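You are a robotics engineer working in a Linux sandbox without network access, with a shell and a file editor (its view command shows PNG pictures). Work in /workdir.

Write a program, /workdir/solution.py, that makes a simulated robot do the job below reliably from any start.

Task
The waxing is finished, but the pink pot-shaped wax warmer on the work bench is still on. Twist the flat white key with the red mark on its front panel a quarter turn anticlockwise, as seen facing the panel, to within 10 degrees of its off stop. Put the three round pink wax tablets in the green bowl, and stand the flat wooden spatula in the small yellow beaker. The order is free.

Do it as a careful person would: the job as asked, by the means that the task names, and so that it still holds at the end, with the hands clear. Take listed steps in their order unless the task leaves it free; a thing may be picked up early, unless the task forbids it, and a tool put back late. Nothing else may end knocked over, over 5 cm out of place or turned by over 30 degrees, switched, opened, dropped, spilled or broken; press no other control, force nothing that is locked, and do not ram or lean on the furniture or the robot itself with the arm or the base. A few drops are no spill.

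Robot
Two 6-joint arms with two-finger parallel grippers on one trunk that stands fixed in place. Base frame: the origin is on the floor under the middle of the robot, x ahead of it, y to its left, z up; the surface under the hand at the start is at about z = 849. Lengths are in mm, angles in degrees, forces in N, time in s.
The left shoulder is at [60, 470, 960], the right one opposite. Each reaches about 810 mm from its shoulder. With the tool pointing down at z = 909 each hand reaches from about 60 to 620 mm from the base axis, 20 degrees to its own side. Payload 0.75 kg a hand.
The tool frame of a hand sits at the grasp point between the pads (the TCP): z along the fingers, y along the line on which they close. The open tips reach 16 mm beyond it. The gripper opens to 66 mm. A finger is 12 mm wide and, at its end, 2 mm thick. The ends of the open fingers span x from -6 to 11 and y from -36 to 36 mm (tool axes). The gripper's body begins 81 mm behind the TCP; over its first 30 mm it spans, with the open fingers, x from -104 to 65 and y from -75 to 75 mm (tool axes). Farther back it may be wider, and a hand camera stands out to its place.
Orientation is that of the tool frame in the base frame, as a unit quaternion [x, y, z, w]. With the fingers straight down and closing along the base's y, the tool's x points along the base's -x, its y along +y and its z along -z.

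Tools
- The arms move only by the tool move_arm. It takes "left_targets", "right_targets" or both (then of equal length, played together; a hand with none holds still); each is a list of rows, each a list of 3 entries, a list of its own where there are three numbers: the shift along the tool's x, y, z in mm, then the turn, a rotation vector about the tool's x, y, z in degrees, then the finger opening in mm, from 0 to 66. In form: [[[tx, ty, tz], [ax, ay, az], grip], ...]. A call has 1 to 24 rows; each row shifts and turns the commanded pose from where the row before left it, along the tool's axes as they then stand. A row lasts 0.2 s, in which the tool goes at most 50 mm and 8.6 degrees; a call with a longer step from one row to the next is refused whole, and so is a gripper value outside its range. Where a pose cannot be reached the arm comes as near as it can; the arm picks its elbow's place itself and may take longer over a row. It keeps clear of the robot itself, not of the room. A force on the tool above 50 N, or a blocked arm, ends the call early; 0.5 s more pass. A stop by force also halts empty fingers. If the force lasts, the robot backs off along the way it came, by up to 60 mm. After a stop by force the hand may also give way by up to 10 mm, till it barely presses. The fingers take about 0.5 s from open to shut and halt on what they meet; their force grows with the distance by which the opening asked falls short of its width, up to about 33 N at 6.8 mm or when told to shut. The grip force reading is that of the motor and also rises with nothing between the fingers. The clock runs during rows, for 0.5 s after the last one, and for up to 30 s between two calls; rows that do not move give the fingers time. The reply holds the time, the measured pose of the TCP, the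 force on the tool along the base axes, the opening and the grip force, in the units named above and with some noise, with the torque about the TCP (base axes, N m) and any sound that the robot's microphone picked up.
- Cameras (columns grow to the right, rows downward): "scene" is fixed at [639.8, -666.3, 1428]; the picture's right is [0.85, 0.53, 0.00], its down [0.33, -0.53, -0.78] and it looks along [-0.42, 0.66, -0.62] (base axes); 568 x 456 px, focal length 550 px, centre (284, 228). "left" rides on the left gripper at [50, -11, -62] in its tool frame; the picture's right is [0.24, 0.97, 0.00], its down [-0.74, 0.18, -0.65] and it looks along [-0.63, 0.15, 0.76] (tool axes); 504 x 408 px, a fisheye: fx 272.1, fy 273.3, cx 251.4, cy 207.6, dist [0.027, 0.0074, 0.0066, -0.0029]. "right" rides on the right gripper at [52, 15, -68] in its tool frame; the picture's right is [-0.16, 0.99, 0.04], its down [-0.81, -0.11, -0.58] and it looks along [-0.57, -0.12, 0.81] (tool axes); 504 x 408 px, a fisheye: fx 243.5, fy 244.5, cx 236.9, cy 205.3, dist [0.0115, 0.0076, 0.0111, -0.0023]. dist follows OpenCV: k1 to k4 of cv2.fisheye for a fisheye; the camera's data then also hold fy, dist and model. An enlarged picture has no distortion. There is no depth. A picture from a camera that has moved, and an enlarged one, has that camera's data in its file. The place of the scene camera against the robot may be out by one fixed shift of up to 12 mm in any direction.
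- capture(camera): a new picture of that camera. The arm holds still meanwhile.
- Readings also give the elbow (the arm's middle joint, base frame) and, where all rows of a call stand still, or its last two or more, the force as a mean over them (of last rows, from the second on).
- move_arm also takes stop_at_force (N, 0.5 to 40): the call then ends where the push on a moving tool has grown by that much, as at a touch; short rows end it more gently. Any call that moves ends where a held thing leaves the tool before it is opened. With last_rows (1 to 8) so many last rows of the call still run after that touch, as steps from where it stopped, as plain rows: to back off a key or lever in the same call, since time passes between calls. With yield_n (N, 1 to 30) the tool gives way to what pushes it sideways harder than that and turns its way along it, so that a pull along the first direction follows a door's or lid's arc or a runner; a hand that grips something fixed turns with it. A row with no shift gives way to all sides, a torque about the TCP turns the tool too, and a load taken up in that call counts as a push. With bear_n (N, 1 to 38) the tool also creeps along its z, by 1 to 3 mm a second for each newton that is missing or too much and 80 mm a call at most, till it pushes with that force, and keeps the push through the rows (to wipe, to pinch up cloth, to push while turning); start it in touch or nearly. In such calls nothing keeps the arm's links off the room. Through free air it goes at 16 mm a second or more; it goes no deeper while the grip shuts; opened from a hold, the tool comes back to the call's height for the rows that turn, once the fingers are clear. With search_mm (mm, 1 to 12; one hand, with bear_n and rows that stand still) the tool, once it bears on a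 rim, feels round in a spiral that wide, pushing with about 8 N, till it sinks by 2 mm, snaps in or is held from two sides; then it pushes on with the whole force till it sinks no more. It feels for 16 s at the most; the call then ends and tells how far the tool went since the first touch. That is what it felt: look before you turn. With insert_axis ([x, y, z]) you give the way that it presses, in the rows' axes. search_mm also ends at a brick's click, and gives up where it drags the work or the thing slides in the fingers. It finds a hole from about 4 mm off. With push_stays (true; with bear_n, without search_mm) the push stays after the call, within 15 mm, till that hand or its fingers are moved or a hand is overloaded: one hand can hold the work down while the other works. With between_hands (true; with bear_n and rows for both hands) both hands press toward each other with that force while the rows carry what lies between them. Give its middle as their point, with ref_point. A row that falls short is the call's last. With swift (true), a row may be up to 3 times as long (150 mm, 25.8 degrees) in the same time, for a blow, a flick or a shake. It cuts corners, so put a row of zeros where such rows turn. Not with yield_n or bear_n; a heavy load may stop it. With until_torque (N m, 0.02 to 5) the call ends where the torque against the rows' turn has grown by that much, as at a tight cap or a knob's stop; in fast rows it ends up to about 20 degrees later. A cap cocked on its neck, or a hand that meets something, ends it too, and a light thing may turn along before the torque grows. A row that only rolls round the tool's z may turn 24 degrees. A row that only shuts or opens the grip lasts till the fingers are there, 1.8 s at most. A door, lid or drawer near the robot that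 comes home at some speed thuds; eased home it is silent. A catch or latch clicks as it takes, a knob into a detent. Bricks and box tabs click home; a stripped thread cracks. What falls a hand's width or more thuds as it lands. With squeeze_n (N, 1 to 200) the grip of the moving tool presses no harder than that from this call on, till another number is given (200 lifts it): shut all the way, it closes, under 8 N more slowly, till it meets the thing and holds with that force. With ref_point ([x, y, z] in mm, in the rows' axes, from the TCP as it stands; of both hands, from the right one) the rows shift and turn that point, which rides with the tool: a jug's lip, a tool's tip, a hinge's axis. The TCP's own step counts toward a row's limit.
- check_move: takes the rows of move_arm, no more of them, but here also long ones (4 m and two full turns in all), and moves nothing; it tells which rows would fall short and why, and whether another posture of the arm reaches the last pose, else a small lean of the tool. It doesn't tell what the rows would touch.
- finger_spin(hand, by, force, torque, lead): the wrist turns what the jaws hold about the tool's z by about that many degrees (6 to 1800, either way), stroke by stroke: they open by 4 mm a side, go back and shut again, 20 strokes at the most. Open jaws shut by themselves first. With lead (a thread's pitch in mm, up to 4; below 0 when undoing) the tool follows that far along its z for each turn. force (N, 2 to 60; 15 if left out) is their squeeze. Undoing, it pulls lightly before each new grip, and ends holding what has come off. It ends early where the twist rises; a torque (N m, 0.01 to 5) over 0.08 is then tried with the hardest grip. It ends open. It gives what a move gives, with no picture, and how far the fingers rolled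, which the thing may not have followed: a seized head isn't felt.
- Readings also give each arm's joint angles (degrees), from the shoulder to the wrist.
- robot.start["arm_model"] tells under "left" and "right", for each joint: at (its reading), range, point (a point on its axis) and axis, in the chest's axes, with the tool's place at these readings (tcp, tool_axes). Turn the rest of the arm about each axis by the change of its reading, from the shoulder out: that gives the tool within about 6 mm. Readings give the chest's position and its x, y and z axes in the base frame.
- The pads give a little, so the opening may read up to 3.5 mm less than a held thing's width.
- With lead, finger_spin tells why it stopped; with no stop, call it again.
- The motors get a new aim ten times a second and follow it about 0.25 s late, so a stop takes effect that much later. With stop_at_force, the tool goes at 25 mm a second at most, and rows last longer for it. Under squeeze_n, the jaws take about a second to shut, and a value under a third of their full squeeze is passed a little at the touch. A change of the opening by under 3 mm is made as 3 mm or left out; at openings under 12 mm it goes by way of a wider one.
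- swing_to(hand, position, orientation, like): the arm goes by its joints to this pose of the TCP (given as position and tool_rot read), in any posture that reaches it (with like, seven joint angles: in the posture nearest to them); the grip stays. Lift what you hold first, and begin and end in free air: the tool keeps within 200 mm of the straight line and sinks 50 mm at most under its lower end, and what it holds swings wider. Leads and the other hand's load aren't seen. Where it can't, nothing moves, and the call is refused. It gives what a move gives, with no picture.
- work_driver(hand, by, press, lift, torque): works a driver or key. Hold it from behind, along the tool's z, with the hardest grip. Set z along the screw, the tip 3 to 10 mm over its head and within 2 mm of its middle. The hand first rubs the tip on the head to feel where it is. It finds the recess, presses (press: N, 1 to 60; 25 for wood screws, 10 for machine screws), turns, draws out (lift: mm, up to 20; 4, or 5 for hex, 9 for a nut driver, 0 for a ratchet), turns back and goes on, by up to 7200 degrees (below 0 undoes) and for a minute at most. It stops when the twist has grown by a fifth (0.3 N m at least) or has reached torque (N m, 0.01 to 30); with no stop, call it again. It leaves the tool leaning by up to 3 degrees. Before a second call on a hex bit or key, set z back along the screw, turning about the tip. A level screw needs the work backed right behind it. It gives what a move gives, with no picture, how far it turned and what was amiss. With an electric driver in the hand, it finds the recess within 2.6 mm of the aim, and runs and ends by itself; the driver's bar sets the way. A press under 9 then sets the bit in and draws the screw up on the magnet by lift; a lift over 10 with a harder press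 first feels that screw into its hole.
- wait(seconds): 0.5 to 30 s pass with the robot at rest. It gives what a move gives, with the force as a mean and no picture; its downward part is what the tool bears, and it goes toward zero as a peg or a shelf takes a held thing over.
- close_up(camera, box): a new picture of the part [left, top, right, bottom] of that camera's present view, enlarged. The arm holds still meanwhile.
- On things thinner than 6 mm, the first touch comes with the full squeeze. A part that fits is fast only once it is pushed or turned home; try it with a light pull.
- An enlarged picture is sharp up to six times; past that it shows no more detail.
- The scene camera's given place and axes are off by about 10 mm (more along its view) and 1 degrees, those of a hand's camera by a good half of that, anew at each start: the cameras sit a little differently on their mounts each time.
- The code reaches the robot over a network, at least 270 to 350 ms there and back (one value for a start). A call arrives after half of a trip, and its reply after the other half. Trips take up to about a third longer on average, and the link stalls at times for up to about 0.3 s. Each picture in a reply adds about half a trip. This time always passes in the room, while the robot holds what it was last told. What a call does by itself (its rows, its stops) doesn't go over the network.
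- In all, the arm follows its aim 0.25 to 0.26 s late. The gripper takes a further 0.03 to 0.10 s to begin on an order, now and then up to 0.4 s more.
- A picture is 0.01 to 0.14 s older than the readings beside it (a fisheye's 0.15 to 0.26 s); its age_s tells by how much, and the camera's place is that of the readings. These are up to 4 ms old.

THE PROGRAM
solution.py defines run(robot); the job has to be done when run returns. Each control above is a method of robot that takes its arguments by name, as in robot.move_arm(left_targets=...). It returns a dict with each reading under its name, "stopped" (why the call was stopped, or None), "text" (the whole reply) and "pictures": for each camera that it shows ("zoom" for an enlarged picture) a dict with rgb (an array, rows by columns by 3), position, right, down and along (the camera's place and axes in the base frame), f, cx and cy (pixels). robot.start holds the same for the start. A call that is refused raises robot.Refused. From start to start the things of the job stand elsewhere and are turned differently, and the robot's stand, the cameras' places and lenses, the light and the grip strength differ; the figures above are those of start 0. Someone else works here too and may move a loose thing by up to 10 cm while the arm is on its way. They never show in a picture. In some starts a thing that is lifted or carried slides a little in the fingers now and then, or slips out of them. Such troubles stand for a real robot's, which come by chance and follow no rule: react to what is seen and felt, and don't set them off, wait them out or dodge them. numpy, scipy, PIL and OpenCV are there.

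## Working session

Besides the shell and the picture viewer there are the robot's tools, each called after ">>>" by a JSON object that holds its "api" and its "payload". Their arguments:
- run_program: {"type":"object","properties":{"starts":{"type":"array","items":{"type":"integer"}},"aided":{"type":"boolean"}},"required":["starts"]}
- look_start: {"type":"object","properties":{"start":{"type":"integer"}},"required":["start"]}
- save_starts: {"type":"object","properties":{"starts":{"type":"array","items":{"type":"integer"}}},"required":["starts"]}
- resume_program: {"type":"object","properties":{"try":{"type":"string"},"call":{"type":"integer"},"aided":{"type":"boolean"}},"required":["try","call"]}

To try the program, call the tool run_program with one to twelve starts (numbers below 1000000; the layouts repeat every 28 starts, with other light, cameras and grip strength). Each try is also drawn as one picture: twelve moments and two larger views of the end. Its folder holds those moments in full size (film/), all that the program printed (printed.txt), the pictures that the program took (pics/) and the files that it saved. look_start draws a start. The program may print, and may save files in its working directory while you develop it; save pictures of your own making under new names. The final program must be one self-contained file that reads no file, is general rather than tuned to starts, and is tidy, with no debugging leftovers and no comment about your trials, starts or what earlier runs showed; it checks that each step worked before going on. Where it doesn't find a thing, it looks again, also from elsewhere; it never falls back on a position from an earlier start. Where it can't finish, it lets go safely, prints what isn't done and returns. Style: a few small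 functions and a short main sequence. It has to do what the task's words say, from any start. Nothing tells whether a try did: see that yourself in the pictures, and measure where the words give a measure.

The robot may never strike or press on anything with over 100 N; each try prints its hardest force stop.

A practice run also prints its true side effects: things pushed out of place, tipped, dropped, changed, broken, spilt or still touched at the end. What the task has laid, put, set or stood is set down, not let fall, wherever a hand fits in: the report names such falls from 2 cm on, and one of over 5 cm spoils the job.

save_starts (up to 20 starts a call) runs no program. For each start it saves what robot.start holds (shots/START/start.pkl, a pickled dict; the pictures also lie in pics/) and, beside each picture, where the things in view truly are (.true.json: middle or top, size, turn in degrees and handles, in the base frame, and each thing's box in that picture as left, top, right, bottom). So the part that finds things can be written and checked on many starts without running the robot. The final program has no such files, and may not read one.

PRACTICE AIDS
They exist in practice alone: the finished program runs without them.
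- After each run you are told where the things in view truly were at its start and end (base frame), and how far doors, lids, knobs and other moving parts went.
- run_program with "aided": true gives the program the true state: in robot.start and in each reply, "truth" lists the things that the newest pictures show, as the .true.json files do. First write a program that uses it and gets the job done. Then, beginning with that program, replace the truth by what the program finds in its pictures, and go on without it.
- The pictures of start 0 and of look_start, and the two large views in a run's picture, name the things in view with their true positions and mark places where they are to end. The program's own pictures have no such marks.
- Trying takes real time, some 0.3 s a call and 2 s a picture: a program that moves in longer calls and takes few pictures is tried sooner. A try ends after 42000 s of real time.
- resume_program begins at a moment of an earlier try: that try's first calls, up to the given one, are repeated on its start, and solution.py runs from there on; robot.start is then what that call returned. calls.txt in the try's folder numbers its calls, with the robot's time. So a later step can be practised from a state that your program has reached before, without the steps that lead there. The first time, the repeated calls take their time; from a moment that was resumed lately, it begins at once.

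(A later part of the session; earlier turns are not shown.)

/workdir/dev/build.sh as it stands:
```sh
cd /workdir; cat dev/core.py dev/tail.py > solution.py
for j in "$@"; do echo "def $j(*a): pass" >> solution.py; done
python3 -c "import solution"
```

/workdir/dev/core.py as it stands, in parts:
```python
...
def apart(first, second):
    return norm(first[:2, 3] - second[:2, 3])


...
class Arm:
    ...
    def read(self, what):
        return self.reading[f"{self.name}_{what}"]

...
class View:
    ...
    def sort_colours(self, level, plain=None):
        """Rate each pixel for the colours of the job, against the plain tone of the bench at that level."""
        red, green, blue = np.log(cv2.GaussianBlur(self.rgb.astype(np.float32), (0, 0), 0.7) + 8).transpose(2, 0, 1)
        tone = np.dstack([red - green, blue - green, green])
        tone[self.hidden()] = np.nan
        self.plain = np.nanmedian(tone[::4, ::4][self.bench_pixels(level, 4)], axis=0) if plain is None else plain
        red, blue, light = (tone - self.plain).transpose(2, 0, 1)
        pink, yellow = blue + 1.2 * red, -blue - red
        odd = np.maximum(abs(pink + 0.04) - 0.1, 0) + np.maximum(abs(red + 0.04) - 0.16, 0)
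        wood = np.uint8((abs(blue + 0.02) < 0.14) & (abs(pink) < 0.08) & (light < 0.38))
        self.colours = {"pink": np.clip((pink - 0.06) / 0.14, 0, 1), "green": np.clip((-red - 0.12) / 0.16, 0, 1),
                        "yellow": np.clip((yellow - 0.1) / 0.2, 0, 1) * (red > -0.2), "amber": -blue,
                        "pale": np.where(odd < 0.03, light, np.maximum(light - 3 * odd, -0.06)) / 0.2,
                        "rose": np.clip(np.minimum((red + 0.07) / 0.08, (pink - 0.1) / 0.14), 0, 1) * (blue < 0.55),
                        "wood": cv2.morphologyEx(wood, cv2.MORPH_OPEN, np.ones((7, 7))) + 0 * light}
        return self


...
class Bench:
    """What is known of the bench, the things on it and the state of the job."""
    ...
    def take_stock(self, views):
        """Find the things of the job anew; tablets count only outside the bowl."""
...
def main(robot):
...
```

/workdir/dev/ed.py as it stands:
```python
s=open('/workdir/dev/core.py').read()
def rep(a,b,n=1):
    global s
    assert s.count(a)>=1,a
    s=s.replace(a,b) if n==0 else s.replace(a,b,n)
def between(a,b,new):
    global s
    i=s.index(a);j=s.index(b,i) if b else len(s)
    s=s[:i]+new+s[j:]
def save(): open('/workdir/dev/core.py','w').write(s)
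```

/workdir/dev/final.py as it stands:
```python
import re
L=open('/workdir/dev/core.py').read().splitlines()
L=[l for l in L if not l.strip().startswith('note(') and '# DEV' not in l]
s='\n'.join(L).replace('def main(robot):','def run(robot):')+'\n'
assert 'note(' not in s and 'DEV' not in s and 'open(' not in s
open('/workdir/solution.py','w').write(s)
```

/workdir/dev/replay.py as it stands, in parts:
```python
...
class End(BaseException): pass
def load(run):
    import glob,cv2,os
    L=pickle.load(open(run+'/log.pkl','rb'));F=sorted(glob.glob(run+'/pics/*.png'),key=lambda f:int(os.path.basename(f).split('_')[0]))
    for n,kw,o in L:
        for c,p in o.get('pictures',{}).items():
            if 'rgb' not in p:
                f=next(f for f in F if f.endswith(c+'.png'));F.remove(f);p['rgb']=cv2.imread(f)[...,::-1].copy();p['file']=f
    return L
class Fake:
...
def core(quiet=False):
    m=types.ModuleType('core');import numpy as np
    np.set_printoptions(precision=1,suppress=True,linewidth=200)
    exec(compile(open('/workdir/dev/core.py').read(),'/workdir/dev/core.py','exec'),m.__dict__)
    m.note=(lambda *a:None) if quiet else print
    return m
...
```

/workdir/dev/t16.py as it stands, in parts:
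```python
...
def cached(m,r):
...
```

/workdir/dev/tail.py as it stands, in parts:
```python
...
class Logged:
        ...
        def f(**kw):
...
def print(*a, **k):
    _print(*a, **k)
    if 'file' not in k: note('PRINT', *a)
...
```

View /workdir/view/k.png

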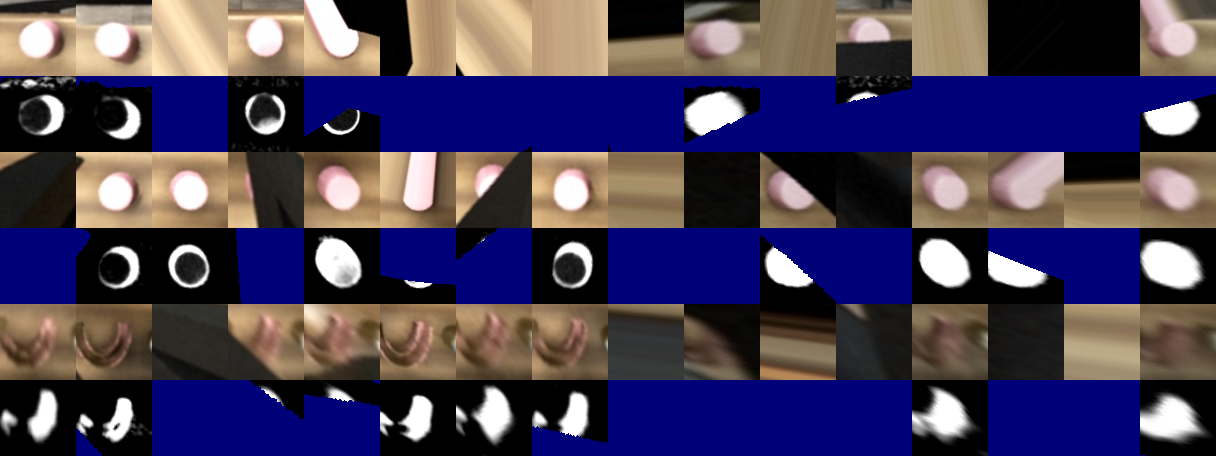

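```bash
cd /workdir/dev; cat replay.py; cat > e32.py <<'E'
from ed import *
rep('''        self.colours = {"pink": np.clip((pink - 0.06) / 0.14, 0, 1), "green": np.clip((-red - 0.12) / 0.16, 0, 1),
''','''        burnt_out = np.maximum(self.rgb.min(axis=2) - np.float32(225), 0) / 20
        self.colours = {"pink": np.clip(np.maximum((pink - 0.06) / 0.14, 0) + burnt_out, 0, 1),
                        "green": np.clip((-red - 0.12) / 0.16, 0, 1),
''')
save()
E
python3 e32.py; cat > t23.py <<'E'
import sys;sys.path.insert(0,'/workdir/dev')
from t16 import *
m=core(True)
for r in sys.argv[1:]:
    arms,S,V,L,lv=cached(m,r)
    for v in S: v.sort_colours(lv)
    print(r,*[np.median([v.plain for v in S if v.arm is a],axis=0).astype(float).round(2).tolist() for a in arms],flush=True)
E
cd ..; R=$(ls runs | grep "^01[3457]"); (python3 dev/t23.py $(echo "$R" | awk 'NR%2') > /tmp/a.txt & python3 dev/t23.py $(echo "$R" | awk 'NR%2==0') > /tmp/b.txt; wait); cat /tmp/a.txt /tmp/b.txt | python3 -c "
import sys,re,numpy as np
A=[];N=[]
for l in sys.stdin:
    N+=[l.split()[0]+'L',l.split()[0]+'R'];A+=[eval(x) for x in re.findall(r'\[.*?\]',l)]
A=np.array(A);print(len(A),A.mean(0),A.std(0))
for k in range(3):
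    o=A[:,k].argsort();print([(N[i],A[i].tolist()) for i in list(o[:2])+list(o[-3:])])"
```

```text
"""replay a logged run through the present core: python3 dev/replay.py RUN"""
import sys,pickle,types
class End(BaseException): pass
def load(run):
    import glob,cv2,os
    L=pickle.load(open(run+'/log.pkl','rb'));F=sorted(glob.glob(run+'/pics/*.png'),key=lambda f:int(os.path.basename(f).split('_')[0]))
    for n,kw,o in L:
        for c,p in o.get('pictures',{}).items():
            if 'rgb' not in p:
                f=next(f for f in F if f.endswith(c+'.png'));F.remove(f);p['rgb']=cv2.imread(f)[...,::-1].copy();p['file']=f
    return L
class Fake:
    is_replay_=True
    class Refused(Exception): pass
    def __init__(s,run): s.L=load(run);s.start=s.L[0][2];s.i=0
    def nxt(s,n):
        s.i+=1
        if s.i>=len(s.L) or s.L[s.i][0]!=n: raise End(f'diverged at {s.i}: {n}')
        return s.L[s.i][2]
    def move_arm(s,**k): return s.nxt('move_arm')
    def capture(s,**k): return s.nxt('capture')
    def close_up(s,**k): return s.nxt('close_up')
def core(quiet=False):
    m=types.ModuleType('core');import numpy as np
    np.set_printoptions(precision=1,suppress=True,linewidth=200)
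    exec(compile(open('/workdir/dev/core.py').read(),'/workdir/dev/core.py','exec'),m.__dict__)
    m.note=(lambda *a:None) if quiet else print
    return m
def views(m,run):
    """arms and all hand views (with .call) of a logged run, calibrated on the first 8 of each arm"""
    f=Fake(run);arms={n:m.Arm(f,n) for n in('left','right')};V=[]
    for i,(n,kw,o) in enumerate(f.L):
        if n=='move_arm':
            for a in arms.values(): a.reading=o
        elif n in('capture','close_up') and kw['camera']!='scene':
            v=m.View(arms[kw['camera']],list(o['pictures'].values())[0]);v.call=i;v.reading=v.arm.reading;V.append(v)
    arms=list(arms.values());S=[v for a in arms for v in [w for w in V if w.arm is a][:8]]
    m.calibrate(arms,S)
    return arms,S,V,f.L
def survey(m,run):
    """arms and survey views from the pictures alone"""
    import glob,json,cv2,re
    class R: start=pickle.load(open('/workdir/shots/%s/start.pkl'%re.search(r'start(\d+)',run)[1],'rb'))
    arms=[m.Arm(R,n) for n in('left','right')];S=[]
    for a in arms:
        for f in sorted(glob.glob(run+'/pics/*_%s.png'%a.name))[1:9]:
            p=json.load(open(f[:-3]+'json'));p['rgb']=cv2.imread(f)[...,::-1].copy();S.append(m.View(a,p))
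    m.calibrate(arms,S);return arms,S,R.start
if __name__=='__main__':
    m=core();f=Fake(sys.argv[1]);m.note=lambda *a:print('[%d]'%f.i,*a)
    try: (getattr(m,'main',None) or m.run)(f)
    except End as e: print(e)
84 [ 0.13892857 -0.2575      4.91369048] [0.06108187 0.05937923 0.1192714 ]
[('017_start162L', [-0.05, -0.14, 5.02]), ('013_start135L', [-0.04, -0.3, 5.17]), ('013_start129L', [0.25, -0.25, 4.88]), ('015_start147L', [0.25, -0.38, 4.85]), ('013_start136L', [0.26, -0.3, 4.91])]
[('015_start147L', [0.25, -0.38, 4.85]), ('014_start141R', [0.19, -0.36, 4.83]), ('017_start163L', [0.1, -0.14, 4.99]), ('015_start143R', [0.14, -0.14, 4.89]), ('017_start162L', [-0.05, -0.14, 5.02])]
[('013_start127R', [0.18, -0.21, 4.65]), ('013_start134L', [0.18, -0.18, 4.71]), ('014_start138L', [0.09, -0.21, 5.16]), ('013_start135L', [-0.04, -0.3, 5.17]), ('017_start160R', [0.14, -0.32, 5.19])]
```

```bash
cd /workdir; cat > dev/t24.py <<'E'
# replay with other exposure and colour cast
import sys;sys.path.insert(0,'/workdir/dev')
from t16 import *
import itertools,cv2
cv2.setNumThreads(1)
class Loose(Fake):
    def move_arm(s,**k):
        if s.i+1<len(s.L) and s.L[s.i+1][0]=='move_arm': s.i+=1;s.last=s.L[s.i][2]
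        return s.last
    def nxt(s,n):
        while s.i+1<len(s.L) and s.L[s.i+1][0]=='move_arm': s.i+=1
        return Fake.nxt(s,n)
def play(r,gains):
    m=core();f=Loose('/workdir/runs/'+r);N=[]
    for n,kw,o in f.L[1:]:
        for p in o.get('pictures',{}).values():
            p['rgb']=np.clip(p['rgb']*gains[kw['camera']],0,255).round().astype(np.uint8)
    C=pickle.load(open('/workdir/runs/%s/cal.pkl'%r,'rb'))
    def cal(arms,S):
        for a,c in zip(arms,C): a.offsets,a.shift,a.camera=c
    if not os.environ.get('CAL'): m.calibrate=cal
    m.note=lambda *a:N.append((f.i,*a))
    def pr(t): raise End(t)
    m.print=pr
    try: m.main(f);e=''
    except End as x: e='%d %s | %s'%(f.i,x,' '.join(map(str,N[-1][1:])))
    return N,e
def digest(N):
    D={}
    for n in N:
        k=n[1].strip()
        if k=='find': D.setdefault(('S' if n[0]<=53 else 'c')+n[2][-6:],[]).append(float(n[3]))
        if k=='mark': D.setdefault(k,[]).append(float(n[2].split()[0]))
        if k=='filling': D.setdefault(k,[]).append(int(n[2]))
        if k=='wall': D[k]=n[2][1]
        if k=='key': D.setdefault(k,[]).append(float(n[4].split()[1]))
    g=lambda k:D.get(k,[np.nan])
    return 'W%.2f B%.2f K%.2f S%.2f T%.2f/%.2f | t%.2f s%.2f k%.2f m%.2f %s w%.0f %s'%(g('Swarmer')[0],g('Sbowl')[0],g('Sbeaker')[0],g('Spatula')[0],*g('Stablet')[2:4],min(g('ctablet')),min(g('cpatula')),min(g('cbeaker')[-2:]),min(g('mark')),g('filling'),D.get('wall',np.nan),g('key'))
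if __name__=='__main__':
  for r in sys.argv[2:]:
    m=core(True);arms,S,V,L,lv=cached(m,r)
    P={a.name:np.median([v.sort_colours(lv).plain for v in S if v.arm is a],axis=0) for a in arms}
    for t in eval(sys.argv[1]):
        rgb=lambda p:np.exp([p[0]+p[2],p[2],p[1]+p[2]])-8
        N,e=play(r,{n:rgb(t)/rgb(p) for n,p in P.items()})
        print(r[-3:],t,digest(N),e,flush=True)
E
grep "017_start1\(54\|56\|57\|63\|64\)" /tmp/a.txt /tmp/b.txt; export OMP_NUM_THREADS=1 OPENBLAS_NUM_THREADS=1; T="list(itertools.product((-.05,.27),(-.39,-.12),(4.6,5.25)))"; (timeout 570 python3 dev/t24.py "$T" 017_start154 > /tmp/c.txt 2>&1 & timeout 570 python3 dev/t24.py "$T" 017_start157 > /tmp/d.txt 2>&1; wait); cat /tmp/c.txt /tmp/d.txt
```

```text
/tmp/a.txt:017_start157 [0.18, -0.31, 5.01] [0.13, -0.25, 4.91]
/tmp/a.txt:017_start163 [0.1, -0.14, 4.99] [0.08, -0.22, 5.05]
/tmp/b.txt:017_start154 [0.22, -0.34, 4.89] [0.13, -0.34, 5.04]
/tmp/b.txt:017_start156 [0.18, -0.22, 4.82] [0.05, -0.35, 4.86]
/tmp/b.txt:017_start164 [0.21, -0.34, 4.95] [0.14, -0.33, 4.92]
154 (-0.05, -0.39, 4.6) W0.60 B0.76 K0.65 S1.00 T0.87/0.39 | t0.00 snan knan mnan [nan] wnan [nan] 56 Setback: the wax tablet is not where it was seen |    find wax tablet 0.00 [222.3 141.8 856.9] 0.0
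Traceback (most recent call last):
  File "/workdir/dev/t24.py", line 45, in <module>
    N,e=play(r,{n:rgb(t)/rgb(p) for n,p in P.items()})
        ~~~~^^^^^^^^^^^^^^^^^^^^^^^^^^^^^^^^^^^^^^^^^^
  File "/workdir/dev/t24.py", line 25, in play
    try: m.main(f);e=''
         ~~~~~~^^^
  File "/workdir/dev/core.py", line 1067, in main
    if not any(attempt(steps, arms, bench) for steps in [[job]] + [[draw_back, look_round, job]] * RETRIES):
           ~~~^^^^^^^^^^^^^^^^^^^^^^^^^^^^^^^^^^^^^^^^^^^^^^^^^^^^^^^^^^^^^^^^^^^^^^^^^^^^^^^^^^^^^^^^^^^^^
  File "/workdir/dev/core.py", line 1067, in <genexpr>
    if not any(attempt(steps, arms, bench) for steps in [[job]] + [[draw_back, look_round, job]] * RETRIES):
               ~~~~~~~^^^^^^^^^^^^^^^^^^^^
  File "/workdir/dev/core.py", line 1051, in attempt
    step(arms, bench)
    ~~~~^^^^^^^^^^^^^
  File "/workdir/dev/core.py", line 921, in stand_spatula
    fetch(arm, helper, bench, SPATULA)
    ~~~~~^^^^^^^^^^^^^^^^^^^^^^^^^^^^^
  File "/workdir/dev/core.py", line 812, in fetch
    pick_up(helper, bench, kind, place)
    ~~~~~~~^^^^^^^^^^^^^^^^^^^^^^^^^^^^
  File "/workdir/dev/core.py", line 763, in pick_up
    check_place(arm, bench, kind, place, 30)
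    ~~~~~~~~~~~^^^^^^^^^^^^^^^^^^^^^^^^^^^^^
  File "/workdir/dev/core.py", line 676, in check_place
    view = arm.look().sort_colours(bench.level)
           ~~~~~~~~^^
  File "/workdir/dev/core.py", line 260, in look
    return View(self, self.robot.capture(camera=self.name)["pictures"][self.name])
                      ~~~~~~~~~~~~~~~~~~~~~~~~~~~~~~~~~~~~~~~~~~~~~~~~^^^^^^^^^^^
KeyError: 'left'
157 (-0.05, -0.39, 4.6) W0.67 B0.88 K0.72 S1.00 T0.46/0.33 | t0.98 s1.00 k0.92 m0.90 [704, 1208, 1791] w-11 [89.7, -0.7] 
157 (-0.05, -0.39, 5.25) W0.75 B0.80 K0.58 S0.75 T0.70/0.52 | t1.00 s0.67 k0.91 m0.93 [689, 1197, 1806] w-42 [89.7, -0.8] 
157 (-0.05, -0.12, 4.6) W0.71 B0.88 K0.72 S1.00 T0.49/0.35 | t1.00 s1.00 k0.92 m0.90 [704, 1208, 1791] w-13 [89.7, -0.7] 
Traceback (most recent call last):
  File "/workdir/dev/t24.py", line 45, in <module>
    N,e=play(r,{n:rgb(t)/rgb(p) for n,p in P.items()})
        ~~~~^^^^^^^^^^^^^^^^^^^^^^^^^^^^^^^^^^^^^^^^^^
  File "/workdir/dev/t24.py", line 25, in play
    try: m.main(f);e=''
         ~~~~~~^^^
  File "/workdir/dev/core.py", line 1067, in main
    if not any(attempt(steps, arms, bench) for steps in [[job]] + [[draw_back, look_round, job]] * RETRIES):
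           ~~~^^^^^^^^^^^^^^^^^^^^^^^^^^^^^^^^^^^^^^^^^^^^^^^^^^^^^^^^^^^^^^^^^^^^^^^^^^^^^^^^^^^^^^^^^^^^^
  File "/workdir/dev/core.py", line 1067, in <genexpr>
    if not any(attempt(steps, arms, bench) for steps in [[job]] + [[draw_back, look_round, job]] * RETRIES):
               ~~~~~~~^^^^^^^^^^^^^^^^^^^^
  File "/workdir/dev/core.py", line 1051, in attempt
    step(arms, bench)
    ~~~~^^^^^^^^^^^^^
  File "/workdir/dev/core.py", line 921, in stand_spatula
    fetch(arm, helper, bench, SPATULA)
    ~~~~~^^^^^^^^^^^^^^^^^^^^^^^^^^^^^
  File "/workdir/dev/core.py", line 812, in fetch
    pick_up(helper, bench, kind, place)
    ~~~~~~~^^^^^^^^^^^^^^^^^^^^^^^^^^^^
  File "/workdir/dev/core.py", line 763, in pick_up
    check_place(arm, bench, kind, place, 30)
    ~~~~~~~~~~~^^^^^^^^^^^^^^^^^^^^^^^^^^^^^
  File "/workdir/dev/core.py", line 676, in check_place
    view = arm.look().sort_colours(bench.level)
           ~~~~~~~~^^
  File "/workdir/dev/core.py", line 260, in look
    return View(self, self.robot.capture(camera=self.name)["pictures"][self.name])
                      ~~~~~~~~~~~~~~~~~~~~~~~~~~~~~~~~~~~~~~~~~~~~~~~~^^^^^^^^^^^
KeyError: 'left'
```

```bash
cd /workdir; cat /tmp/a.txt /tmp/b.txt | python3 -c "
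import sys,re
print(*[l.split()[0] for l in sys.stdin if max(eval(x)[2] for x in re.findall(r'\[.*?\]',l))<4.9])"; cat > dev/t25.py <<'E'
# record the finds of a replay, then repeat them with other exposure and colour cast
import sys;sys.path.insert(0,'/workdir/dev')
from t24 import *
def record(r):
    m=core(True);f=Loose('/workdir/runs/'+r);R=[]
    C=pickle.load(open('/workdir/runs/%s/cal.pkl'%r,'rb'))
    def cal(arms,S):
        for a,c in zip(arms,C): a.offsets,a.shift,a.camera=c
    m.calibrate=cal;old=m.Bench.find
    def find(b,*a,**k):
        o=old(b,*a,**k);R.append((b,a,k,[p.copy() for p in o]));return o
    m.Bench.find=find
    def pr(t): raise End(t)
    m.print=pr
    try: m.main(f)
    except (End,KeyError) as x: print(r,'ends',f.i,x)
    m.Bench.find=old
    return m,R
if __name__=='__main__':
  for r in sys.argv[2:]:
    m,R=record(r);S=R[0][1][1];R[0][0].tried=[]
    P={n:np.median([v.plain for v in S if v.arm.name==n],axis=0) for n in('left','right')}
    V={id(v):v for x in R for v in x[1][1]}.values()
    for v in V: v.raw=v.rgb
    for t in eval(sys.argv[1]):
        rgb=lambda p:np.exp([p[0]+p[2],p[2],p[1]+p[2]])-8
        for v in V: v.rgb=np.clip(v.raw*rgb(t)/rgb(P[v.arm.name]),0,255).round().astype(np.uint8);v.sort_colours(R[0][0].level)
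        low={};bad=[]
        for b,a,k,o in R:
            if not o: continue
            N=[];m.note=lambda *x:N.append(float(x[2]));n=b.find(*a,**k);key=a[0].name.split()[-1][:2];key=key.upper() if len(a[1])>1 else key
            low[key]=min(low.get(key,9),*N[:3])
            if len(N)>3: low['junk']=N[3]
            for p in o[:3]:
                d=min([m.apart(p,q) for q in n[:3]]+[999])
                if d>3: bad.append('%s:%.0f'%(key,d))
        print(r[-3:],*t,*['%s%.0f'%(k,100*v) for k,v in low.items()],*bad,flush=True)
E
export OMP_NUM_THREADS=1 OPENBLAS_NUM_THREADS=1; T="[(.14,-.26,4.55),(.14,-.26,5.27)]+list(itertools.product((-.04,.26),(-.37,-.14),(5.2,)))"; (timeout 570 python3 dev/t25.py "$T" 017_start156 017_start164 > /tmp/c.txt 2>&1 & timeout 570 python3 dev/t25.py "$T" 017_start157 017_start154 > /tmp/d.txt 2>&1; wait); cat /tmp/c.txt /tmp/d.txt
```

```text
013_start125 013_start127 013_start129 014_start125 014_start137 014_start141 014_start151 015_start147 017_start155 017_start161 013_start134 014_start150 015_start143 017_start156 017_start158
156 0.14 -0.26 4.55 WA70 BO83 BE74 SP100 TA87 junk45 bo86 ta100 sp96 be92 bo:3
156 0.14 -0.26 5.27 WA47 BO68 BE71 SP96 TA84 junk56 bo85 ta98 sp91 be92 WA:10
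156 -0.04 -0.37 5.2 WA71 BO75 BE68 SP61 TA87 junk55 bo86 ta100 sp54 be91 SP:999 sp:999 sp:999
156 -0.04 -0.14 5.2 WA69 BO75 BE68 SP61 TA86 junk55 bo86 ta100 sp52 be91 WA:7 SP:999 sp:999
156 0.26 -0.37 5.2 WA40 BO78 BE44 SP85 TA71 junk52 bo86 ta85 sp86 be91 WA:10 BE:999
156 0.26 -0.14 5.2 WA41 BO78 BE44 SP71 TA76 junk53 bo86 ta86 sp77 be91 WA:9 BE:999
017_start164 ends 86 Setback: the wax tablet is not where it was seen
164 0.14 -0.26 4.55 WA68 BO82 BE72 SP100 TA78 junk42 ta100 bo100
164 0.14 -0.26 5.27 WA41 BO74 BE67 SP97 TA82 junk62 ta100 bo96 WA:13 bo:4
164 -0.04 -0.37 5.2 WA67 BO79 BE66 SP81 TA82 junk64 ta100 bo100 SP:500
164 -0.04 -0.14 5.2 WA68 BO79 BE64 SP93 TA80 junk61 ta100 bo100 WA:10
164 0.26 -0.37 5.2 WA28 BO79 BE47 SP79 TA73 junk62 ta99 bo96 WA:999 BE:4 bo:4
164 0.26 -0.14 5.2 WA30 BO79 BE46 SP73 TA72 junk61 ta95 bo96 WA:13 BE:4 SP:494 bo:4
157 0.14 -0.26 4.55 WA71 BO87 BE72 SP100 TA49 junk35 ta100 bo100 sp100 be92
157 0.14 -0.26 5.27 WA23 BO78 BE66 SP81 TA66 junk51 ta100 bo74 sp84 be92 WA:999
157 -0.04 -0.37 5.2 WA74 BO84 BE63 SP75 TA68 junk51 ta100 bo93 sp49 be92 SP:372 sp:999 sp:999
157 -0.04 -0.14 5.2 WA63 BO84 BE62 SP75 TA66 junk52 ta91 bo93 sp47 be92 SP:372 sp:999 sp:999
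157 0.26 -0.37 5.2 WA21 BO86 BE47 SP75 TA51 junk44 ta55 bo84 sp45 be78 WA:999 BE:4 SP:381 TA:125 sp:999 sp:999
157 0.26 -0.14 5.2 WA22 BO86 BE47 SP75 TA60 junk50 ta86 bo84 sp41 be78 WA:999 BE:4 SP:381 sp:999 sp:999
017_start154 ends 56 Setback: the wax tablet is not where it was seen
154 0.14 -0.26 4.55 WA62 BO75 BE63 SP100 TA89 junk41
154 0.14 -0.26 5.27 WA29 BO61 BE59 SP95 TA88 junk55 WA:999
154 -0.04 -0.37 5.2 WA60 BO68 BE58 SP76 TA89 junk52 SP:397
154 -0.04 -0.14 5.2 WA56 BO68 BE58 SP71 TA88 junk44
154 0.26 -0.37 5.2 WA25 BO73 BE47 SP87 TA86 junk52 WA:999
154 0.26 -0.14 5.2 WA24 BO73 BE48 SP76 TA75 junk51 WA:999 SP:397
```

```bash
cd /workdir/dev; cat > e33.py <<'E'
from ed import *
rep('''        odd = np.maximum(abs(pink + 0.04) - 0.1, 0) + np.maximum(abs(red + 0.04) - 0.16, 0)
''','''        odd = np.maximum(abs(pink + 0.04) - 0.1, 0) + np.maximum(abs(red + 0.04) - 0.16, 0)
        odd[self.rgb.max(axis=2) > 248] = 0  # overexposure shifts the hue, and in the end leaves only white
''')
rep('''        wood = np.uint8((abs(blue + 0.02) < 0.14) & (abs(pink) < 0.08) & (light < 0.38))
        burnt_out = np.maximum(self.rgb.min(axis=2) - np.float32(225), 0) / 20
''','''        burnt_out = np.maximum(self.rgb.min(axis=2) - np.float32(225), 0) / 20
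        wood = np.uint8((abs(blue + 0.02) < 0.14) & (abs(pink) < 0.08) & (light < 0.38))
''')
save()
E
python3 e33.py; cd ..; export OMP_NUM_THREADS=1 OPENBLAS_NUM_THREADS=1; T="[(.14,-.26,5.27)]+list(itertools.product((-.04,.26),(-.37,-.14),(5.2,)))"; (timeout 570 python3 dev/t25.py "$T" 017_start156 017_start163 > /tmp/c.txt 2>&1 & timeout 570 python3 dev/t25.py "$T" 017_start157 017_start162 > /tmp/d.txt 2>&1; wait); cat /tmp/c.txt /tmp/d.txt; grep -h "find spatula" runs/01[4-7]*/notes.txt | awk '{printf "%.2f\n",int($4*20)/20}' | sort | uniq -c | tr '\n' ' '
```

```text
156 0.14 -0.26 5.27 WA47 BO68 BE71 SP99 TA84 junk56 bo85 ta98 sp91 be92 WA:10
156 -0.04 -0.37 5.2 WA71 BO75 BE68 SP100 TA87 junk55 bo86 ta100 sp96 be91
156 -0.04 -0.14 5.2 WA69 BO75 BE68 SP100 TA86 junk55 bo86 ta100 sp96 be91 WA:7
156 0.26 -0.37 5.2 WA40 BO78 BE44 SP100 TA71 junk52 bo86 ta85 sp96 be91 WA:10 BE:999
156 0.26 -0.14 5.2 WA41 BO78 BE44 SP100 TA76 junk53 bo86 ta86 sp96 be91 WA:9 BE:999
163 0.14 -0.26 5.27 WA61 BO70 BE58 SP91 TA78 junk38 ta100 bo91 sp70 be75 WA:8
163 -0.04 -0.37 5.2 WA72 BO78 BE52 SP98 TA83 junk38 ta100 bo99 sp80 be78
163 -0.04 -0.14 5.2 WA75 BO78 BE52 SP98 TA83 junk37 ta100 bo99 sp80 be79
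163 0.26 -0.37 5.2 WA46 BO80 BE44 SP98 TA34 junk32 ta45 bo99 sp80 be59 WA:9 BE:999 TA:999 TA:999 TA:999 be:999
163 0.26 -0.14 5.2 WA47 BO80 BE43 SP98 TA61 junk37 ta85 bo99 sp80 be59 WA:9 BE:999 be:999
157 0.14 -0.26 5.27 WA23 BO78 BE66 SP87 TA66 junk51 ta100 bo74 sp84 be92 WA:999
157 -0.04 -0.37 5.2 WA74 BO84 BE63 SP94 TA68 junk51 ta100 bo93 sp96 be92
157 -0.04 -0.14 5.2 WA63 BO84 BE62 SP94 TA66 junk52 ta91 bo93 sp96 be92
157 0.26 -0.37 5.2 WA21 BO86 BE47 SP94 TA51 junk44 ta55 bo84 sp96 be78 WA:999 BE:4 TA:125
157 0.26 -0.14 5.2 WA22 BO86 BE47 SP94 TA60 junk50 ta86 bo84 sp96 be78 WA:999 BE:4
162 0.14 -0.26 5.27 WA32 BO74 BE68 SP91 TA75 junk52 ta100 bo85 sp71 be91 WA:4 bo:3
162 -0.04 -0.37 5.2 WA58 BO80 BE68 SP98 TA77 junk37 ta96 bo96 sp77 be91
162 -0.04 -0.14 5.2 WA56 BO80 BE68 SP98 TA73 junk37 ta81 bo96 sp77 be91
162 0.26 -0.37 5.2 WA25 BO79 BE52 SP98 TA33 junk32 ta43 bo90 sp77 be65 WA:999 TA:177 TA:178
162 0.26 -0.14 5.2 WA25 BO79 BE52 SP98 TA46 junk48 ta72 bo90 sp77 be66 WA:999 TA:168
      1 0.45       1 0.65       2 0.80       4 0.85      11 0.90      16 0.95     100 1.00 
```

```bash
cd /workdir/dev; cat > e34.py <<'E'
from ed import *
between('''        pink, yellow = blue + 1.2 * red, -blue - red
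''','''        return self
''','''        clipped = self.rgb.max(axis=2) > 248  # such pixels may be redder than they look
        pink, yellow = blue + 1.2 * np.where(clipped, np.maximum(red, 0), red), -blue - red
        odd = (np.maximum(abs(pink + 0.04) - 0.1, 0) + np.maximum(abs(red + 0.04) - 0.16, 0)) * ~clipped
        wood = np.uint8((abs(blue + 0.02) < 0.14) & (abs(pink) < 0.08) & (light < 0.38))
        self.colours = {"pink": np.clip((pink - 0.06) / 0.14, 0, 1), "green": np.clip((-red - 0.12) / 0.16, 0, 1),
                        "yellow": np.clip((yellow - 0.1) / 0.2, 0, 1) * (clipped | (red > -0.2)), "amber": -blue,
                        "pale": np.where(odd < 0.03, light, np.maximum(light - 3 * odd, -0.06)) / 0.2,
                        "rose": np.clip(np.minimum((red + 0.07) / 0.08, (pink - 0.1) / 0.14), 0, 1) * (blue < 0.55),
                        "wood": cv2.morphologyEx(wood, cv2.MORPH_OPEN, np.ones((7, 7))) + 0 * light}
''')
save()
E
python3 e34.py; sed -n '/def sort_colours/,/^def overlay/p' core.py; cd ..; export OMP_NUM_THREADS=1 OPENBLAS_NUM_THREADS=1; T="[(.14,-.26,5.27)]+list(itertools.product((-.04,.26),(-.37,-.14),(5.2,)))"; (timeout 570 python3 dev/t25.py "$T" 017_start156 017_start163 > /tmp/c.txt 2>&1 & timeout 570 python3 dev/t25.py "$T" 017_start157 017_start162 > /tmp/d.txt 2>&1; wait); cat /tmp/c.txt /tmp/d.txt
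```

```text
    def sort_colours(self, level, plain=None):
        """Rate each pixel for the colours of the job, against the plain tone of the bench at that level."""
        red, green, blue = np.log(cv2.GaussianBlur(self.rgb.astype(np.float32), (0, 0), 0.7) + 8).transpose(2, 0, 1)
        tone = np.dstack([red - green, blue - green, green])
        tone[self.hidden()] = np.nan
        self.plain = np.nanmedian(tone[::4, ::4][self.bench_pixels(level, 4)], axis=0) if plain is None else plain
        red, blue, light = (tone - self.plain).transpose(2, 0, 1)
        clipped = self.rgb.max(axis=2) > 248  # such pixels may be redder than they look
        pink, yellow = blue + 1.2 * np.where(clipped, np.maximum(red, 0), red), -blue - red
        odd = (np.maximum(abs(pink + 0.04) - 0.1, 0) + np.maximum(abs(red + 0.04) - 0.16, 0)) * ~clipped
        wood = np.uint8((abs(blue + 0.02) < 0.14) & (abs(pink) < 0.08) & (light < 0.38))
        self.colours = {"pink": np.clip((pink - 0.06) / 0.14, 0, 1), "green": np.clip((-red - 0.12) / 0.16, 0, 1),
                        "yellow": np.clip((yellow - 0.1) / 0.2, 0, 1) * (clipped | (red > -0.2)), "amber": -blue,
                        "pale": np.where(odd < 0.03, light, np.maximum(light - 3 * odd, -0.06)) / 0.2,
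                        "rose": np.clip(np.minimum((red + 0.07) / 0.08, (pink - 0.1) / 0.14), 0, 1) * (blue < 0.55),
                        "wood": cv2.morphologyEx(wood, cv2.MORPH_OPEN, np.ones((7, 7))) + 0 * light}
        return self


def overlay(views, colour, points):
156 0.14 -0.26 5.27 WA47 BO68 BE71 SP99 TA86 junk56 bo85 ta98 sp91 be92 WA:10
156 -0.04 -0.37 5.2 WA71 BO75 BE68 SP100 TA87 junk56 bo86 ta100 sp96 be91
156 -0.04 -0.14 5.2 WA70 BO75 BE68 SP100 TA78 junk51 bo86 ta95 sp96 be91 WA:7
156 0.26 -0.37 5.2 WA40 BO78 BE72 SP100 TA86 junk55 bo86 ta89 sp96 be91 WA:10
156 0.26 -0.14 5.2 WA41 BO78 BE72 SP100 TA59 junk44 bo86 ta57 sp96 be91 WA:9
163 0.14 -0.26 5.27 WA61 BO70 BE58 SP91 TA83 junk41 ta100 bo91 sp70 be75 WA:8
163 -0.04 -0.37 5.2 WA72 BO78 BE52 SP98 TA83 junk38 ta100 bo99 sp80 be78
163 -0.04 -0.14 5.2 WA75 BO78 BE52 SP98 TA78 junk37 ta89 bo99 sp80 be79
163 0.26 -0.37 5.2 WA46 BO80 BE67 SP98 TA81 junk41 ta100 bo99 sp80 be76 WA:9
163 0.26 -0.14 5.2 WA47 BO80 BE67 SP98 TA73 junk41 ta88 bo99 sp80 be77 WA:9
157 0.14 -0.26 5.27 WA23 BO78 BE66 SP87 TA65 junk51 ta100 bo74 sp84 be92 WA:999
157 -0.04 -0.37 5.2 WA74 BO84 BE63 SP94 TA68 junk52 ta100 bo93 sp96 be92
157 -0.04 -0.14 5.2 WA64 BO84 BE62 SP94 TA48 junk47 ta84 bo93 sp96 be92 TA:125
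157 0.26 -0.37 5.2 WA21 BO86 BE70 SP94 TA65 junk51 ta100 bo84 sp96 be92 WA:999
157 0.26 -0.14 5.2 WA22 BO86 BE69 SP94 TA42 junk42 ta83 bo84 sp96 be92 WA:999 TA:124
162 0.14 -0.26 5.27 WA32 BO74 BE68 SP91 TA79 junk52 ta100 bo85 sp71 be91 WA:4 bo:3
162 -0.04 -0.37 5.2 WA58 BO80 BE68 SP98 TA78 junk41 ta100 bo96 sp77 be91
162 -0.04 -0.14 5.2 WA57 BO80 BE68 SP98 TA73 junk46 ta91 bo96 sp77 be91
162 0.26 -0.37 5.2 WA25 BO79 BE72 SP98 TA79 junk54 ta100 bo90 sp77 be92 WA:999
162 0.26 -0.14 5.2 WA24 BO79 BE71 SP98 TA73 junk48 ta91 bo90 sp77 be92 WA:999
```

```bash
cd /workdir/dev; cp core.py core_v7.py; cat > e35.py <<'E'
from ed import *
rep('''        clipped = self.rgb.max(axis=2) > 248  # such pixels may be redder than they look
        pink, yellow = blue + 1.2 * np.where(clipped, np.maximum(red, 0), red), -blue - red
''','''        clipped = self.rgb.max(axis=2) > 248
        red[clipped] = np.maximum(red[clipped], 0)  # overexposed pixels are redder than they look
        pink, yellow = blue + 1.2 * red, -blue - red
''')
rep('''(clipped | (red > -0.2))''','''(red > -0.2)''')
save()
E
python3 e35.py; cd ..; export OMP_NUM_THREADS=1 OPENBLAS_NUM_THREADS=1; T="[(.14,-.26,5.27),(.14,-.26,5.1),(.26,-.37,5.2),(.22,-.2,5.2),(-.04,-.14,5.2)]"; (timeout 570 python3 dev/t25.py "$T" 017_start156 017_start163 017_start154 > /tmp/c.txt 2>&1 & timeout 570 python3 dev/t25.py "$T" 017_start157 017_start162 017_start164 > /tmp/d.txt 2>&1; wait); cat /tmp/c.txt /tmp/d.txt
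```

```text
156 0.14 -0.26 5.27 WA69 BO43 BE66 SP99 TA86 junk56 bo60 ta98 sp91 be91 WA:4 BO:999 bo:999 bo:4 bo:4 bo:999
156 0.14 -0.26 5.1 WA71 BO66 BE71 SP100 TA85 junk54 bo79 ta100 sp96 be92 WA:6 BO:4
156 0.26 -0.37 5.2 WA68 BO54 BE69 SP100 TA86 junk55 bo69 ta89 sp96 be92 WA:4 BO:4 bo:4 bo:4 bo:4
156 0.22 -0.2 5.2 WA70 BO54 BE69 SP100 TA83 junk55 bo69 ta91 sp96 be92 BO:4 bo:4 bo:4 bo:4
156 -0.04 -0.14 5.2 WA71 BO52 BE68 SP100 TA78 junk51 bo68 ta95 sp96 be91 WA:4 BO:4 bo:4 bo:5 bo:4
163 0.14 -0.26 5.27 WA71 BO49 BE49 SP91 TA83 junk41 ta100 bo64 sp70 be73 BO:4 bo:999 bo:4 bo:999
163 0.14 -0.26 5.1 WA75 BO80 BE59 SP100 TA83 junk37 ta100 bo100 sp91 be77
163 0.26 -0.37 5.2 WA69 BO60 BE54 SP98 TA81 junk41 ta100 bo78 sp80 be77 BO:3 bo:4
163 0.22 -0.2 5.2 WA72 BO60 BE53 SP98 TA82 junk40 ta100 bo76 sp80 be78 BO:3 bo:3
163 -0.04 -0.14 5.2 WA75 BO60 BE52 SP98 TA78 junk37 ta89 bo75 sp80 be79 bo:3
017_start154 ends 56 Setback: the wax tablet is not where it was seen
154 0.14 -0.26 5.27 WA69 BO42 BE57 SP95 TA85 junk53 WA:6 BO:999
154 0.14 -0.26 5.1 WA63 BO61 BE60 SP100 TA89 junk52 BO:4
154 0.26 -0.37 5.2 WA69 BO50 BE58 SP99 TA85 junk53 WA:8 BO:4
154 0.22 -0.2 5.2 WA69 BO45 BE58 SP99 TA80 junk52 WA:5 BO:999
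154 -0.04 -0.14 5.2 WA66 BO38 BE58 SP99 TA62 junk45 WA:3 BO:999
157 0.14 -0.26 5.27 WA70 BO51 BE59 SP87 TA65 junk51 ta100 bo49 sp84 be91 BO:4 bo:4 bo:999 bo:5 bo:999 bo:6 bo:999
157 0.14 -0.26 5.1 WA74 BO82 BE67 SP100 TA66 junk51 ta100 bo77 sp100 be92 bo:3
157 0.26 -0.37 5.2 WA69 BO63 BE63 SP94 TA65 junk51 ta100 bo53 sp96 be91 BO:4 bo:4 bo:4 bo:999
157 0.22 -0.2 5.2 WA68 BO62 BE63 SP94 TA62 junk50 ta97 bo57 sp96 be91 BO:4 bo:4 bo:4 bo:999
157 -0.04 -0.14 5.2 WA64 BO54 BE62 SP94 TA48 junk47 ta84 bo56 sp96 be91 BO:4 TA:125 bo:3 bo:999 bo:3 bo:999 bo:4 bo:999
162 0.14 -0.26 5.27 WA69 BO48 BE59 SP91 TA79 junk52 ta100 bo59 sp71 be88 WA:5 BO:5 bo:5 bo:999 bo:3 bo:999 bo:4 bo:4
162 0.14 -0.26 5.1 WA62 BO79 BE69 SP100 TA78 junk37 ta95 bo86 sp81 be91 WA:5
162 0.26 -0.37 5.2 WA68 BO58 BE63 SP98 TA79 junk54 ta100 bo69 sp77 be90 WA:5 bo:5 bo:5 bo:4 bo:4
162 0.22 -0.2 5.2 WA70 BO58 BE63 SP98 TA79 junk52 ta99 bo69 sp77 be90 WA:4 bo:5 bo:5 bo:4 bo:3
162 -0.04 -0.14 5.2 WA63 BO51 BE64 SP98 TA73 junk46 ta91 bo65 sp77 be90 BO:3 bo:999 bo:4 bo:4
017_start164 ends 90 Setback: the wax tablet is not where it was seen
164 0.14 -0.26 5.27 WA70 BO46 BE62 SP99 TA82 junk62 ta24 bo65 BO:4 bo:999 bo:4 ta:999
164 0.14 -0.26 5.1 WA69 BO63 BE68 SP100 TA83 junk63 ta33 bo96 bo:4 ta:999
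164 0.26 -0.37 5.2 WA69 BO51 BE66 SP100 TA80 junk61 ta28 bo74 BO:4 bo:6 ta:999
164 0.22 -0.2 5.2 WA70 BO51 BE65 SP100 TA80 junk61 ta24 bo75 BO:4 bo:6 ta:999
164 -0.04 -0.14 5.2 WA71 BO50 BE64 SP100 TA75 junk53 ta14 bo74 BO:4 bo:4 bo:4 ta:999
```

```bash
cd /workdir/dev; cat > e36.py <<'E'
from ed import *
rep('''clipped = self.rgb.max(axis=2) > 248''','''clipped = self.rgb[..., 0] > 248''')
save()
E
python3 e36.py; cd ..; export OMP_NUM_THREADS=1 OPENBLAS_NUM_THREADS=1; T="[(.14,-.26,5.27),(.26,-.37,5.2),(-.06,-.3,5.05),(-.04,-.2,5.2)]"; (timeout 570 python3 dev/t25.py "$T" 017_start156 017_start163 > /tmp/c.txt 2>&1 & timeout 570 python3 dev/t25.py "$T" 017_start157 017_start162  > /tmp/d.txt 2>&1; wait); cat /tmp/c.txt /tmp/d.txt
cat > dev/t26.py <<'E'
# survey finds of logged runs with the present core against those logged
import sys;sys.path.insert(0,'/workdir/dev')
from t16 import *
m=core(True)
for r in sys.argv[1:]:
    arms,S,V,L,lv=cached(m,r);b=m.Bench();b.level=lv;N=[];m.note=lambda *x:N.append((float(x[2]),x[3]))
    b.take_stock([v.sort_colours(lv) for v in S])
    O=[(float(re.search(r' (\d\.\d\d) ',l)[1]),np.array(re.findall(r'\[(.*?)\]',l)[1].split(),float)) for l in open('/workdir/runs/%s/notes.txt'%r) if ' find ' in l][:7]
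    d=[np.linalg.norm(a[1]-c[1]) for a,c in zip(N[:4],O)]+[min(np.linalg.norm(a[1]-c[1]) for c in O[4:]) for a in N[4:7]]
    print(r,*['%.2f'%n[0] for n in N[:8]],'%.1f'%max(d),flush=True)
E
```

```text
156 0.14 -0.26 5.27 WA69 BO69 BE66 SP99 TA86 junk56 bo85 ta98 sp91 be91 WA:4
156 0.26 -0.37 5.2 WA68 BO70 BE69 SP100 TA86 junk55 bo86 ta89 sp96 be92 WA:4 BO:4
156 -0.06 -0.3 5.05 WA69 BO82 BE73 SP100 TA86 junk51 bo86 ta100 sp96 be92 WA:6
156 -0.04 -0.2 5.2 WA72 BO75 BE68 SP100 TA87 junk54 bo86 ta100 sp96 be91 WA:5
163 0.14 -0.26 5.27 WA71 BO69 BE49 SP91 TA83 junk41 ta100 bo91 sp70 be73
163 0.26 -0.37 5.2 WA69 BO69 BE54 SP98 TA81 junk41 ta100 bo94 sp80 be77
163 -0.06 -0.3 5.05 WA73 BO81 BE64 SP100 TA82 junk37 ta100 bo100 sp93 be77
163 -0.04 -0.2 5.2 WA74 BO78 BE52 SP97 TA83 junk37 ta100 bo99 sp46 be79 sp:999
157 0.14 -0.26 5.27 WA70 BO77 BE59 SP87 TA65 junk51 ta100 bo74 sp84 be91
157 0.26 -0.37 5.2 WA69 BO78 BE63 SP94 TA65 junk51 ta100 bo74 sp96 be91
157 -0.06 -0.3 5.05 WA71 BO87 BE71 SP98 TA52 junk44 ta100 bo100 sp49 be92 sp:999
157 -0.04 -0.2 5.2 WA74 BO84 BE63 SP84 TA65 junk51 ta96 bo93 sp96 be92
162 0.14 -0.26 5.27 WA69 BO73 BE59 SP91 TA79 junk52 ta100 bo87 sp71 be88 WA:5 bo:3
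162 0.26 -0.37 5.2 WA68 BO74 BE63 SP98 TA79 junk54 ta100 bo87 sp77 be90 WA:5
162 -0.06 -0.3 5.05 WA58 BO82 BE69 SP100 TA77 junk36 ta95 bo98 sp81 be91
162 -0.04 -0.2 5.2 WA59 BO80 BE68 SP88 TA76 junk37 ta90 bo96 sp82 be91
```

```bash
cd /workdir; export OMP_NUM_THREADS=1 OPENBLAS_NUM_THREADS=1; R=$(ls runs | grep "^01[3457]"); (python3 dev/t26.py $(echo "$R" | awk 'NR%2') > /tmp/e.txt 2>&1 & python3 dev/t26.py $(echo "$R" | awk 'NR%2==0') > /tmp/f.txt 2>&1; wait); cat /tmp/e.txt /tmp/f.txt | python3 -c "
import sys,numpy as np
L=[l.split() for l in sys.stdin];A=np.array([l[1:] for l in L],float);print(len(A));print(A.min(0));print(np.median(A,0));print(A.max(0))
for l,a in zip(L,A):
    if a[-1]>3 or a[6]-a[7]<0.25: print(*l)"
```

```text
42
[0.52 0.7  0.51 1.   0.8  0.79 0.66 0.35 0.1 ]
[0.715 0.82  0.675 1.    0.885 0.85  0.82  0.4   0.2  ]
[  0.78   0.92   0.75   1.     0.95   0.92   0.91   0.5  199.2 ]
017_start159 0.67 0.88 0.72 1.00 0.90 0.86 0.84 0.40 199.2
017_start156 0.70 0.82 0.74 1.00 0.92 0.89 0.87 0.39 4.6
```

```bash
cd /workdir/dev; cat > e37.py <<'E'
from ed import *
rep('''        clipped = self.rgb[..., 0] > 248
        red[clipped] = np.maximum(red[clipped], 0)  # overexposed pixels are redder than they look
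''','''        clipped = self.rgb > 248
        red = np.where(clipped[..., 0], np.maximum(red, 0), red)  # overexposed pixels are redder than they look
''')
rep(''' * ~clipped
''',''' * ~clipped.any(axis=2)
''')
save()
E
python3 e37.py; cd ..; export OMP_NUM_THREADS=1 OPENBLAS_NUM_THREADS=1; T="[(-.06,-.3,5.05),(-.04,-.2,5.2)]"; (timeout 570 python3 dev/t25.py "$T" 017_start163 > /tmp/c.txt 2>&1 & timeout 570 python3 dev/t25.py "$T" 017_start157  > /tmp/d.txt 2>&1; wait); cat /tmp/c.txt /tmp/d.txt; sh dev/build.sh
cat > dev/stat.py <<'E'
import sys,re,glob,numpy as np
for f in sorted(glob.glob('/workdir/runs/%s*/notes.txt'%sys.argv[1])):
    s=open(f).read()
    print(f.split('/')[3],'fill',*re.findall(r'filling (\d+)',s),'| in',*re.findall(r'inside (\d+ \d+)',s),'| wall',*re.findall(r'wall (\[.*?\])',s),'| key',*re.findall(r'angle (\S+)',s),'| w',*re.findall(r'width (\S+)',s))
E
python3 dev/stat.py 017
```

```text
163 -0.06 -0.3 5.05 WA73 BO81 BE64 SP100 TA82 junk37 ta100 bo100 sp93 be77
163 -0.04 -0.2 5.2 WA74 BO78 BE52 SP98 TA83 junk37 ta100 bo99 sp80 be79
157 -0.06 -0.3 5.05 WA71 BO87 BE71 SP100 TA52 junk44 ta100 bo100 sp100 be92
157 -0.04 -0.2 5.2 WA74 BO84 BE63 SP94 TA65 junk51 ta96 bo93 sp96 be92
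017_start153 fill 660 1195 1740 | in 16 0 13 0 15 0 17 0 | wall [-23.2 -23.1 -16.1 -11. ] | key 90.0 -1.8 | w 37.7 37.5 37.7 37.5 8.7 16.8
017_start154 fill 716 1285 1773 | in 19 0 16 0 14 0 15 0 | wall [-32.6 -32.2 -32.1  59.4] | key 90.3 0.3 | w 37.5 37.8 37.5 8.7 16.8
017_start155 fill 641 1134 1639 | in 19 0 13 0 15 0 8 0 | wall [-3.3 -2.8 -1.7  5.6] | key 89.9 -1.8 | w 37.4 37.4 37.4 8.4 0.0 16.8
017_start156 fill 707 1229 1812 | in 19 0 11 0 24 0 10 0 | wall [-1.   0.8  1.4 11.5] | key 90.0 -0.8 | w 37.5 37.8 37.6 8.8 17.1
017_start157 fill 694 1191 1769 | in 18 0 14 0 16 0 6 0 | wall [-12.3 -12.3 -11.1  15.5] | key 89.8 -0.7 | w 37.8 37.4 37.4 8.6 16.9
017_start158 fill 712 1232 1827 | in 18 0 13 0 17 0 17 0 | wall [-9.1 -8.7 -8.3 25.6] | key 90.2 -0.5 | w 37.5 37.5 37.7 37.5 37.5 8.7 16.8
017_start159 fill 685 1209 1809 | in 15 0 12 0 16 0 0 0 | wall [-7.7 -7.5 -2.5  4.3] | key 90.2 -1.6 | w 37.1 37.4 38.2 8.6 17.3
017_start160 fill 693 1253 1793 | in 19 0 13 0 16 0 15 0 | wall [-0.3 -0.2  0.6 80.3] | key 89.7 -1.5 | w 37.2 37.5 37.8 9.0 16.8
017_start161 fill 702 1231 1765 | in 17 0 12 0 19 0 8 0 | wall [ 4.8  5.3  5.7 13.6] | key 89.8 -0.2 | w 37.8 37.8 37.2 37.5 9.9 17.1
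017_start162 fill 653 1158 1669 | in 18 0 14 0 16 0 23 0 | wall [-26.  -24.5 -20.6   0.1] | key 89.8 -1.0 | w 37.8 37.5 37.5 37.8 8.7 17.1
017_start163 fill 689 1225 1728 | in 16 0 11 0 18 0 10 0 | wall [ 1.7  2.5  6.  28.2] | key 89.9 -0.7 | w 37.4 37.8 37.8 8.6 17.0
017_start164 fill 672 1174 1722 | in 18 0 12 0 17 0 6 0 | wall [-7.  -5.9 -3.8 67.5] | key 90.2 -0.1 | w 38.0 37.6 37.6 8.7 16.7
```

```bash
cd /workdir; python3 dev/final.py; python3 -c "import solution"; cp solution.py dev/final_v1.py; grep -n "#" solution.py | cut -c1-150; tail -16 solution.py; awk 'length>120' solution.py | wc -l
```

```text
27:# ---------------------------------------------------------------- geometry
87:# ---------------------------------------------------------------- the things and the hands
89:# A kind is known by its edge: at these levels its colour shows a margin inside the edge, but not a margin outside.
101:POT_TOP = (80, 0, 108)          # middle of the warmer's top, from the foot of the panel
102:KEY_FACE = (-22, 0, 44)         # middle of the key's front, from the foot of the panel
103:KEY_PLAY = 12                   # the wrist rolls this much farther than the key turns
104:KEY_WIDE, KEY_CLEAR = 48, 32    # the fingers' openings to look at the key and to leave it
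105:MARK_OFFSET = 7                 # from the key's axis to the middle of its red mark
106:KEY_PIVOT = (7, 0, -1.5)        # the hand rolls about this point, a little low so as not to lift the warmer
115:# Viewpoints of the left hand, mirrored for the right: x, y, z, yaw, lean ahead, lean inward.
272:# ---------------------------------------------------------------- pictures
335:        red = np.where(clipped[..., 0], np.maximum(red, 0), red)  # overexposed pixels are redder than they look
357:# ---------------------------------------------------------------- calibration
453:# ---------------------------------------------------------------- what stands where
577:# ---------------------------------------------------------------- planning and travel
633:# ---------------------------------------------------------------- looking
702:# ---------------------------------------------------------------- picking up and setting down
829:# ---------------------------------------------------------------- the tablets
862:        count_new_tablet(arm, bench)  # one that slipped may have landed in the bowl
874:# ---------------------------------------------------------------- the spatula
897:        bench.standing = True  # also if it slips, until it is seen lying on the bench
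917:# ---------------------------------------------------------------- the key
1010:# ---------------------------------------------------------------- the job
        print(f"Setback: {trouble}")
        return False


def run(robot):
    arms, bench = [Arm(robot, "left"), Arm(robot, "right")], Bench()
    jobs = {stow_tablets: "put the wax tablets in the bowl", switch_off: "switch the wax warmer off",
            stand_spatula: "stand the spatula in the beaker"}
    if not any(attempt([first_look], arms, bench) for _ in range(3)):
        print(f"Not done: {', '.join(jobs.values())}.")
        return
    for job, aim in jobs.items():
        if not any(attempt(steps, arms, bench) for steps in [[job]] + [[draw_back, look_round, job]] * RETRIES):
            print(f"Not done: {aim}.")
            attempt([draw_back], arms, bench)
    attempt([park], arms, bench)
0
```

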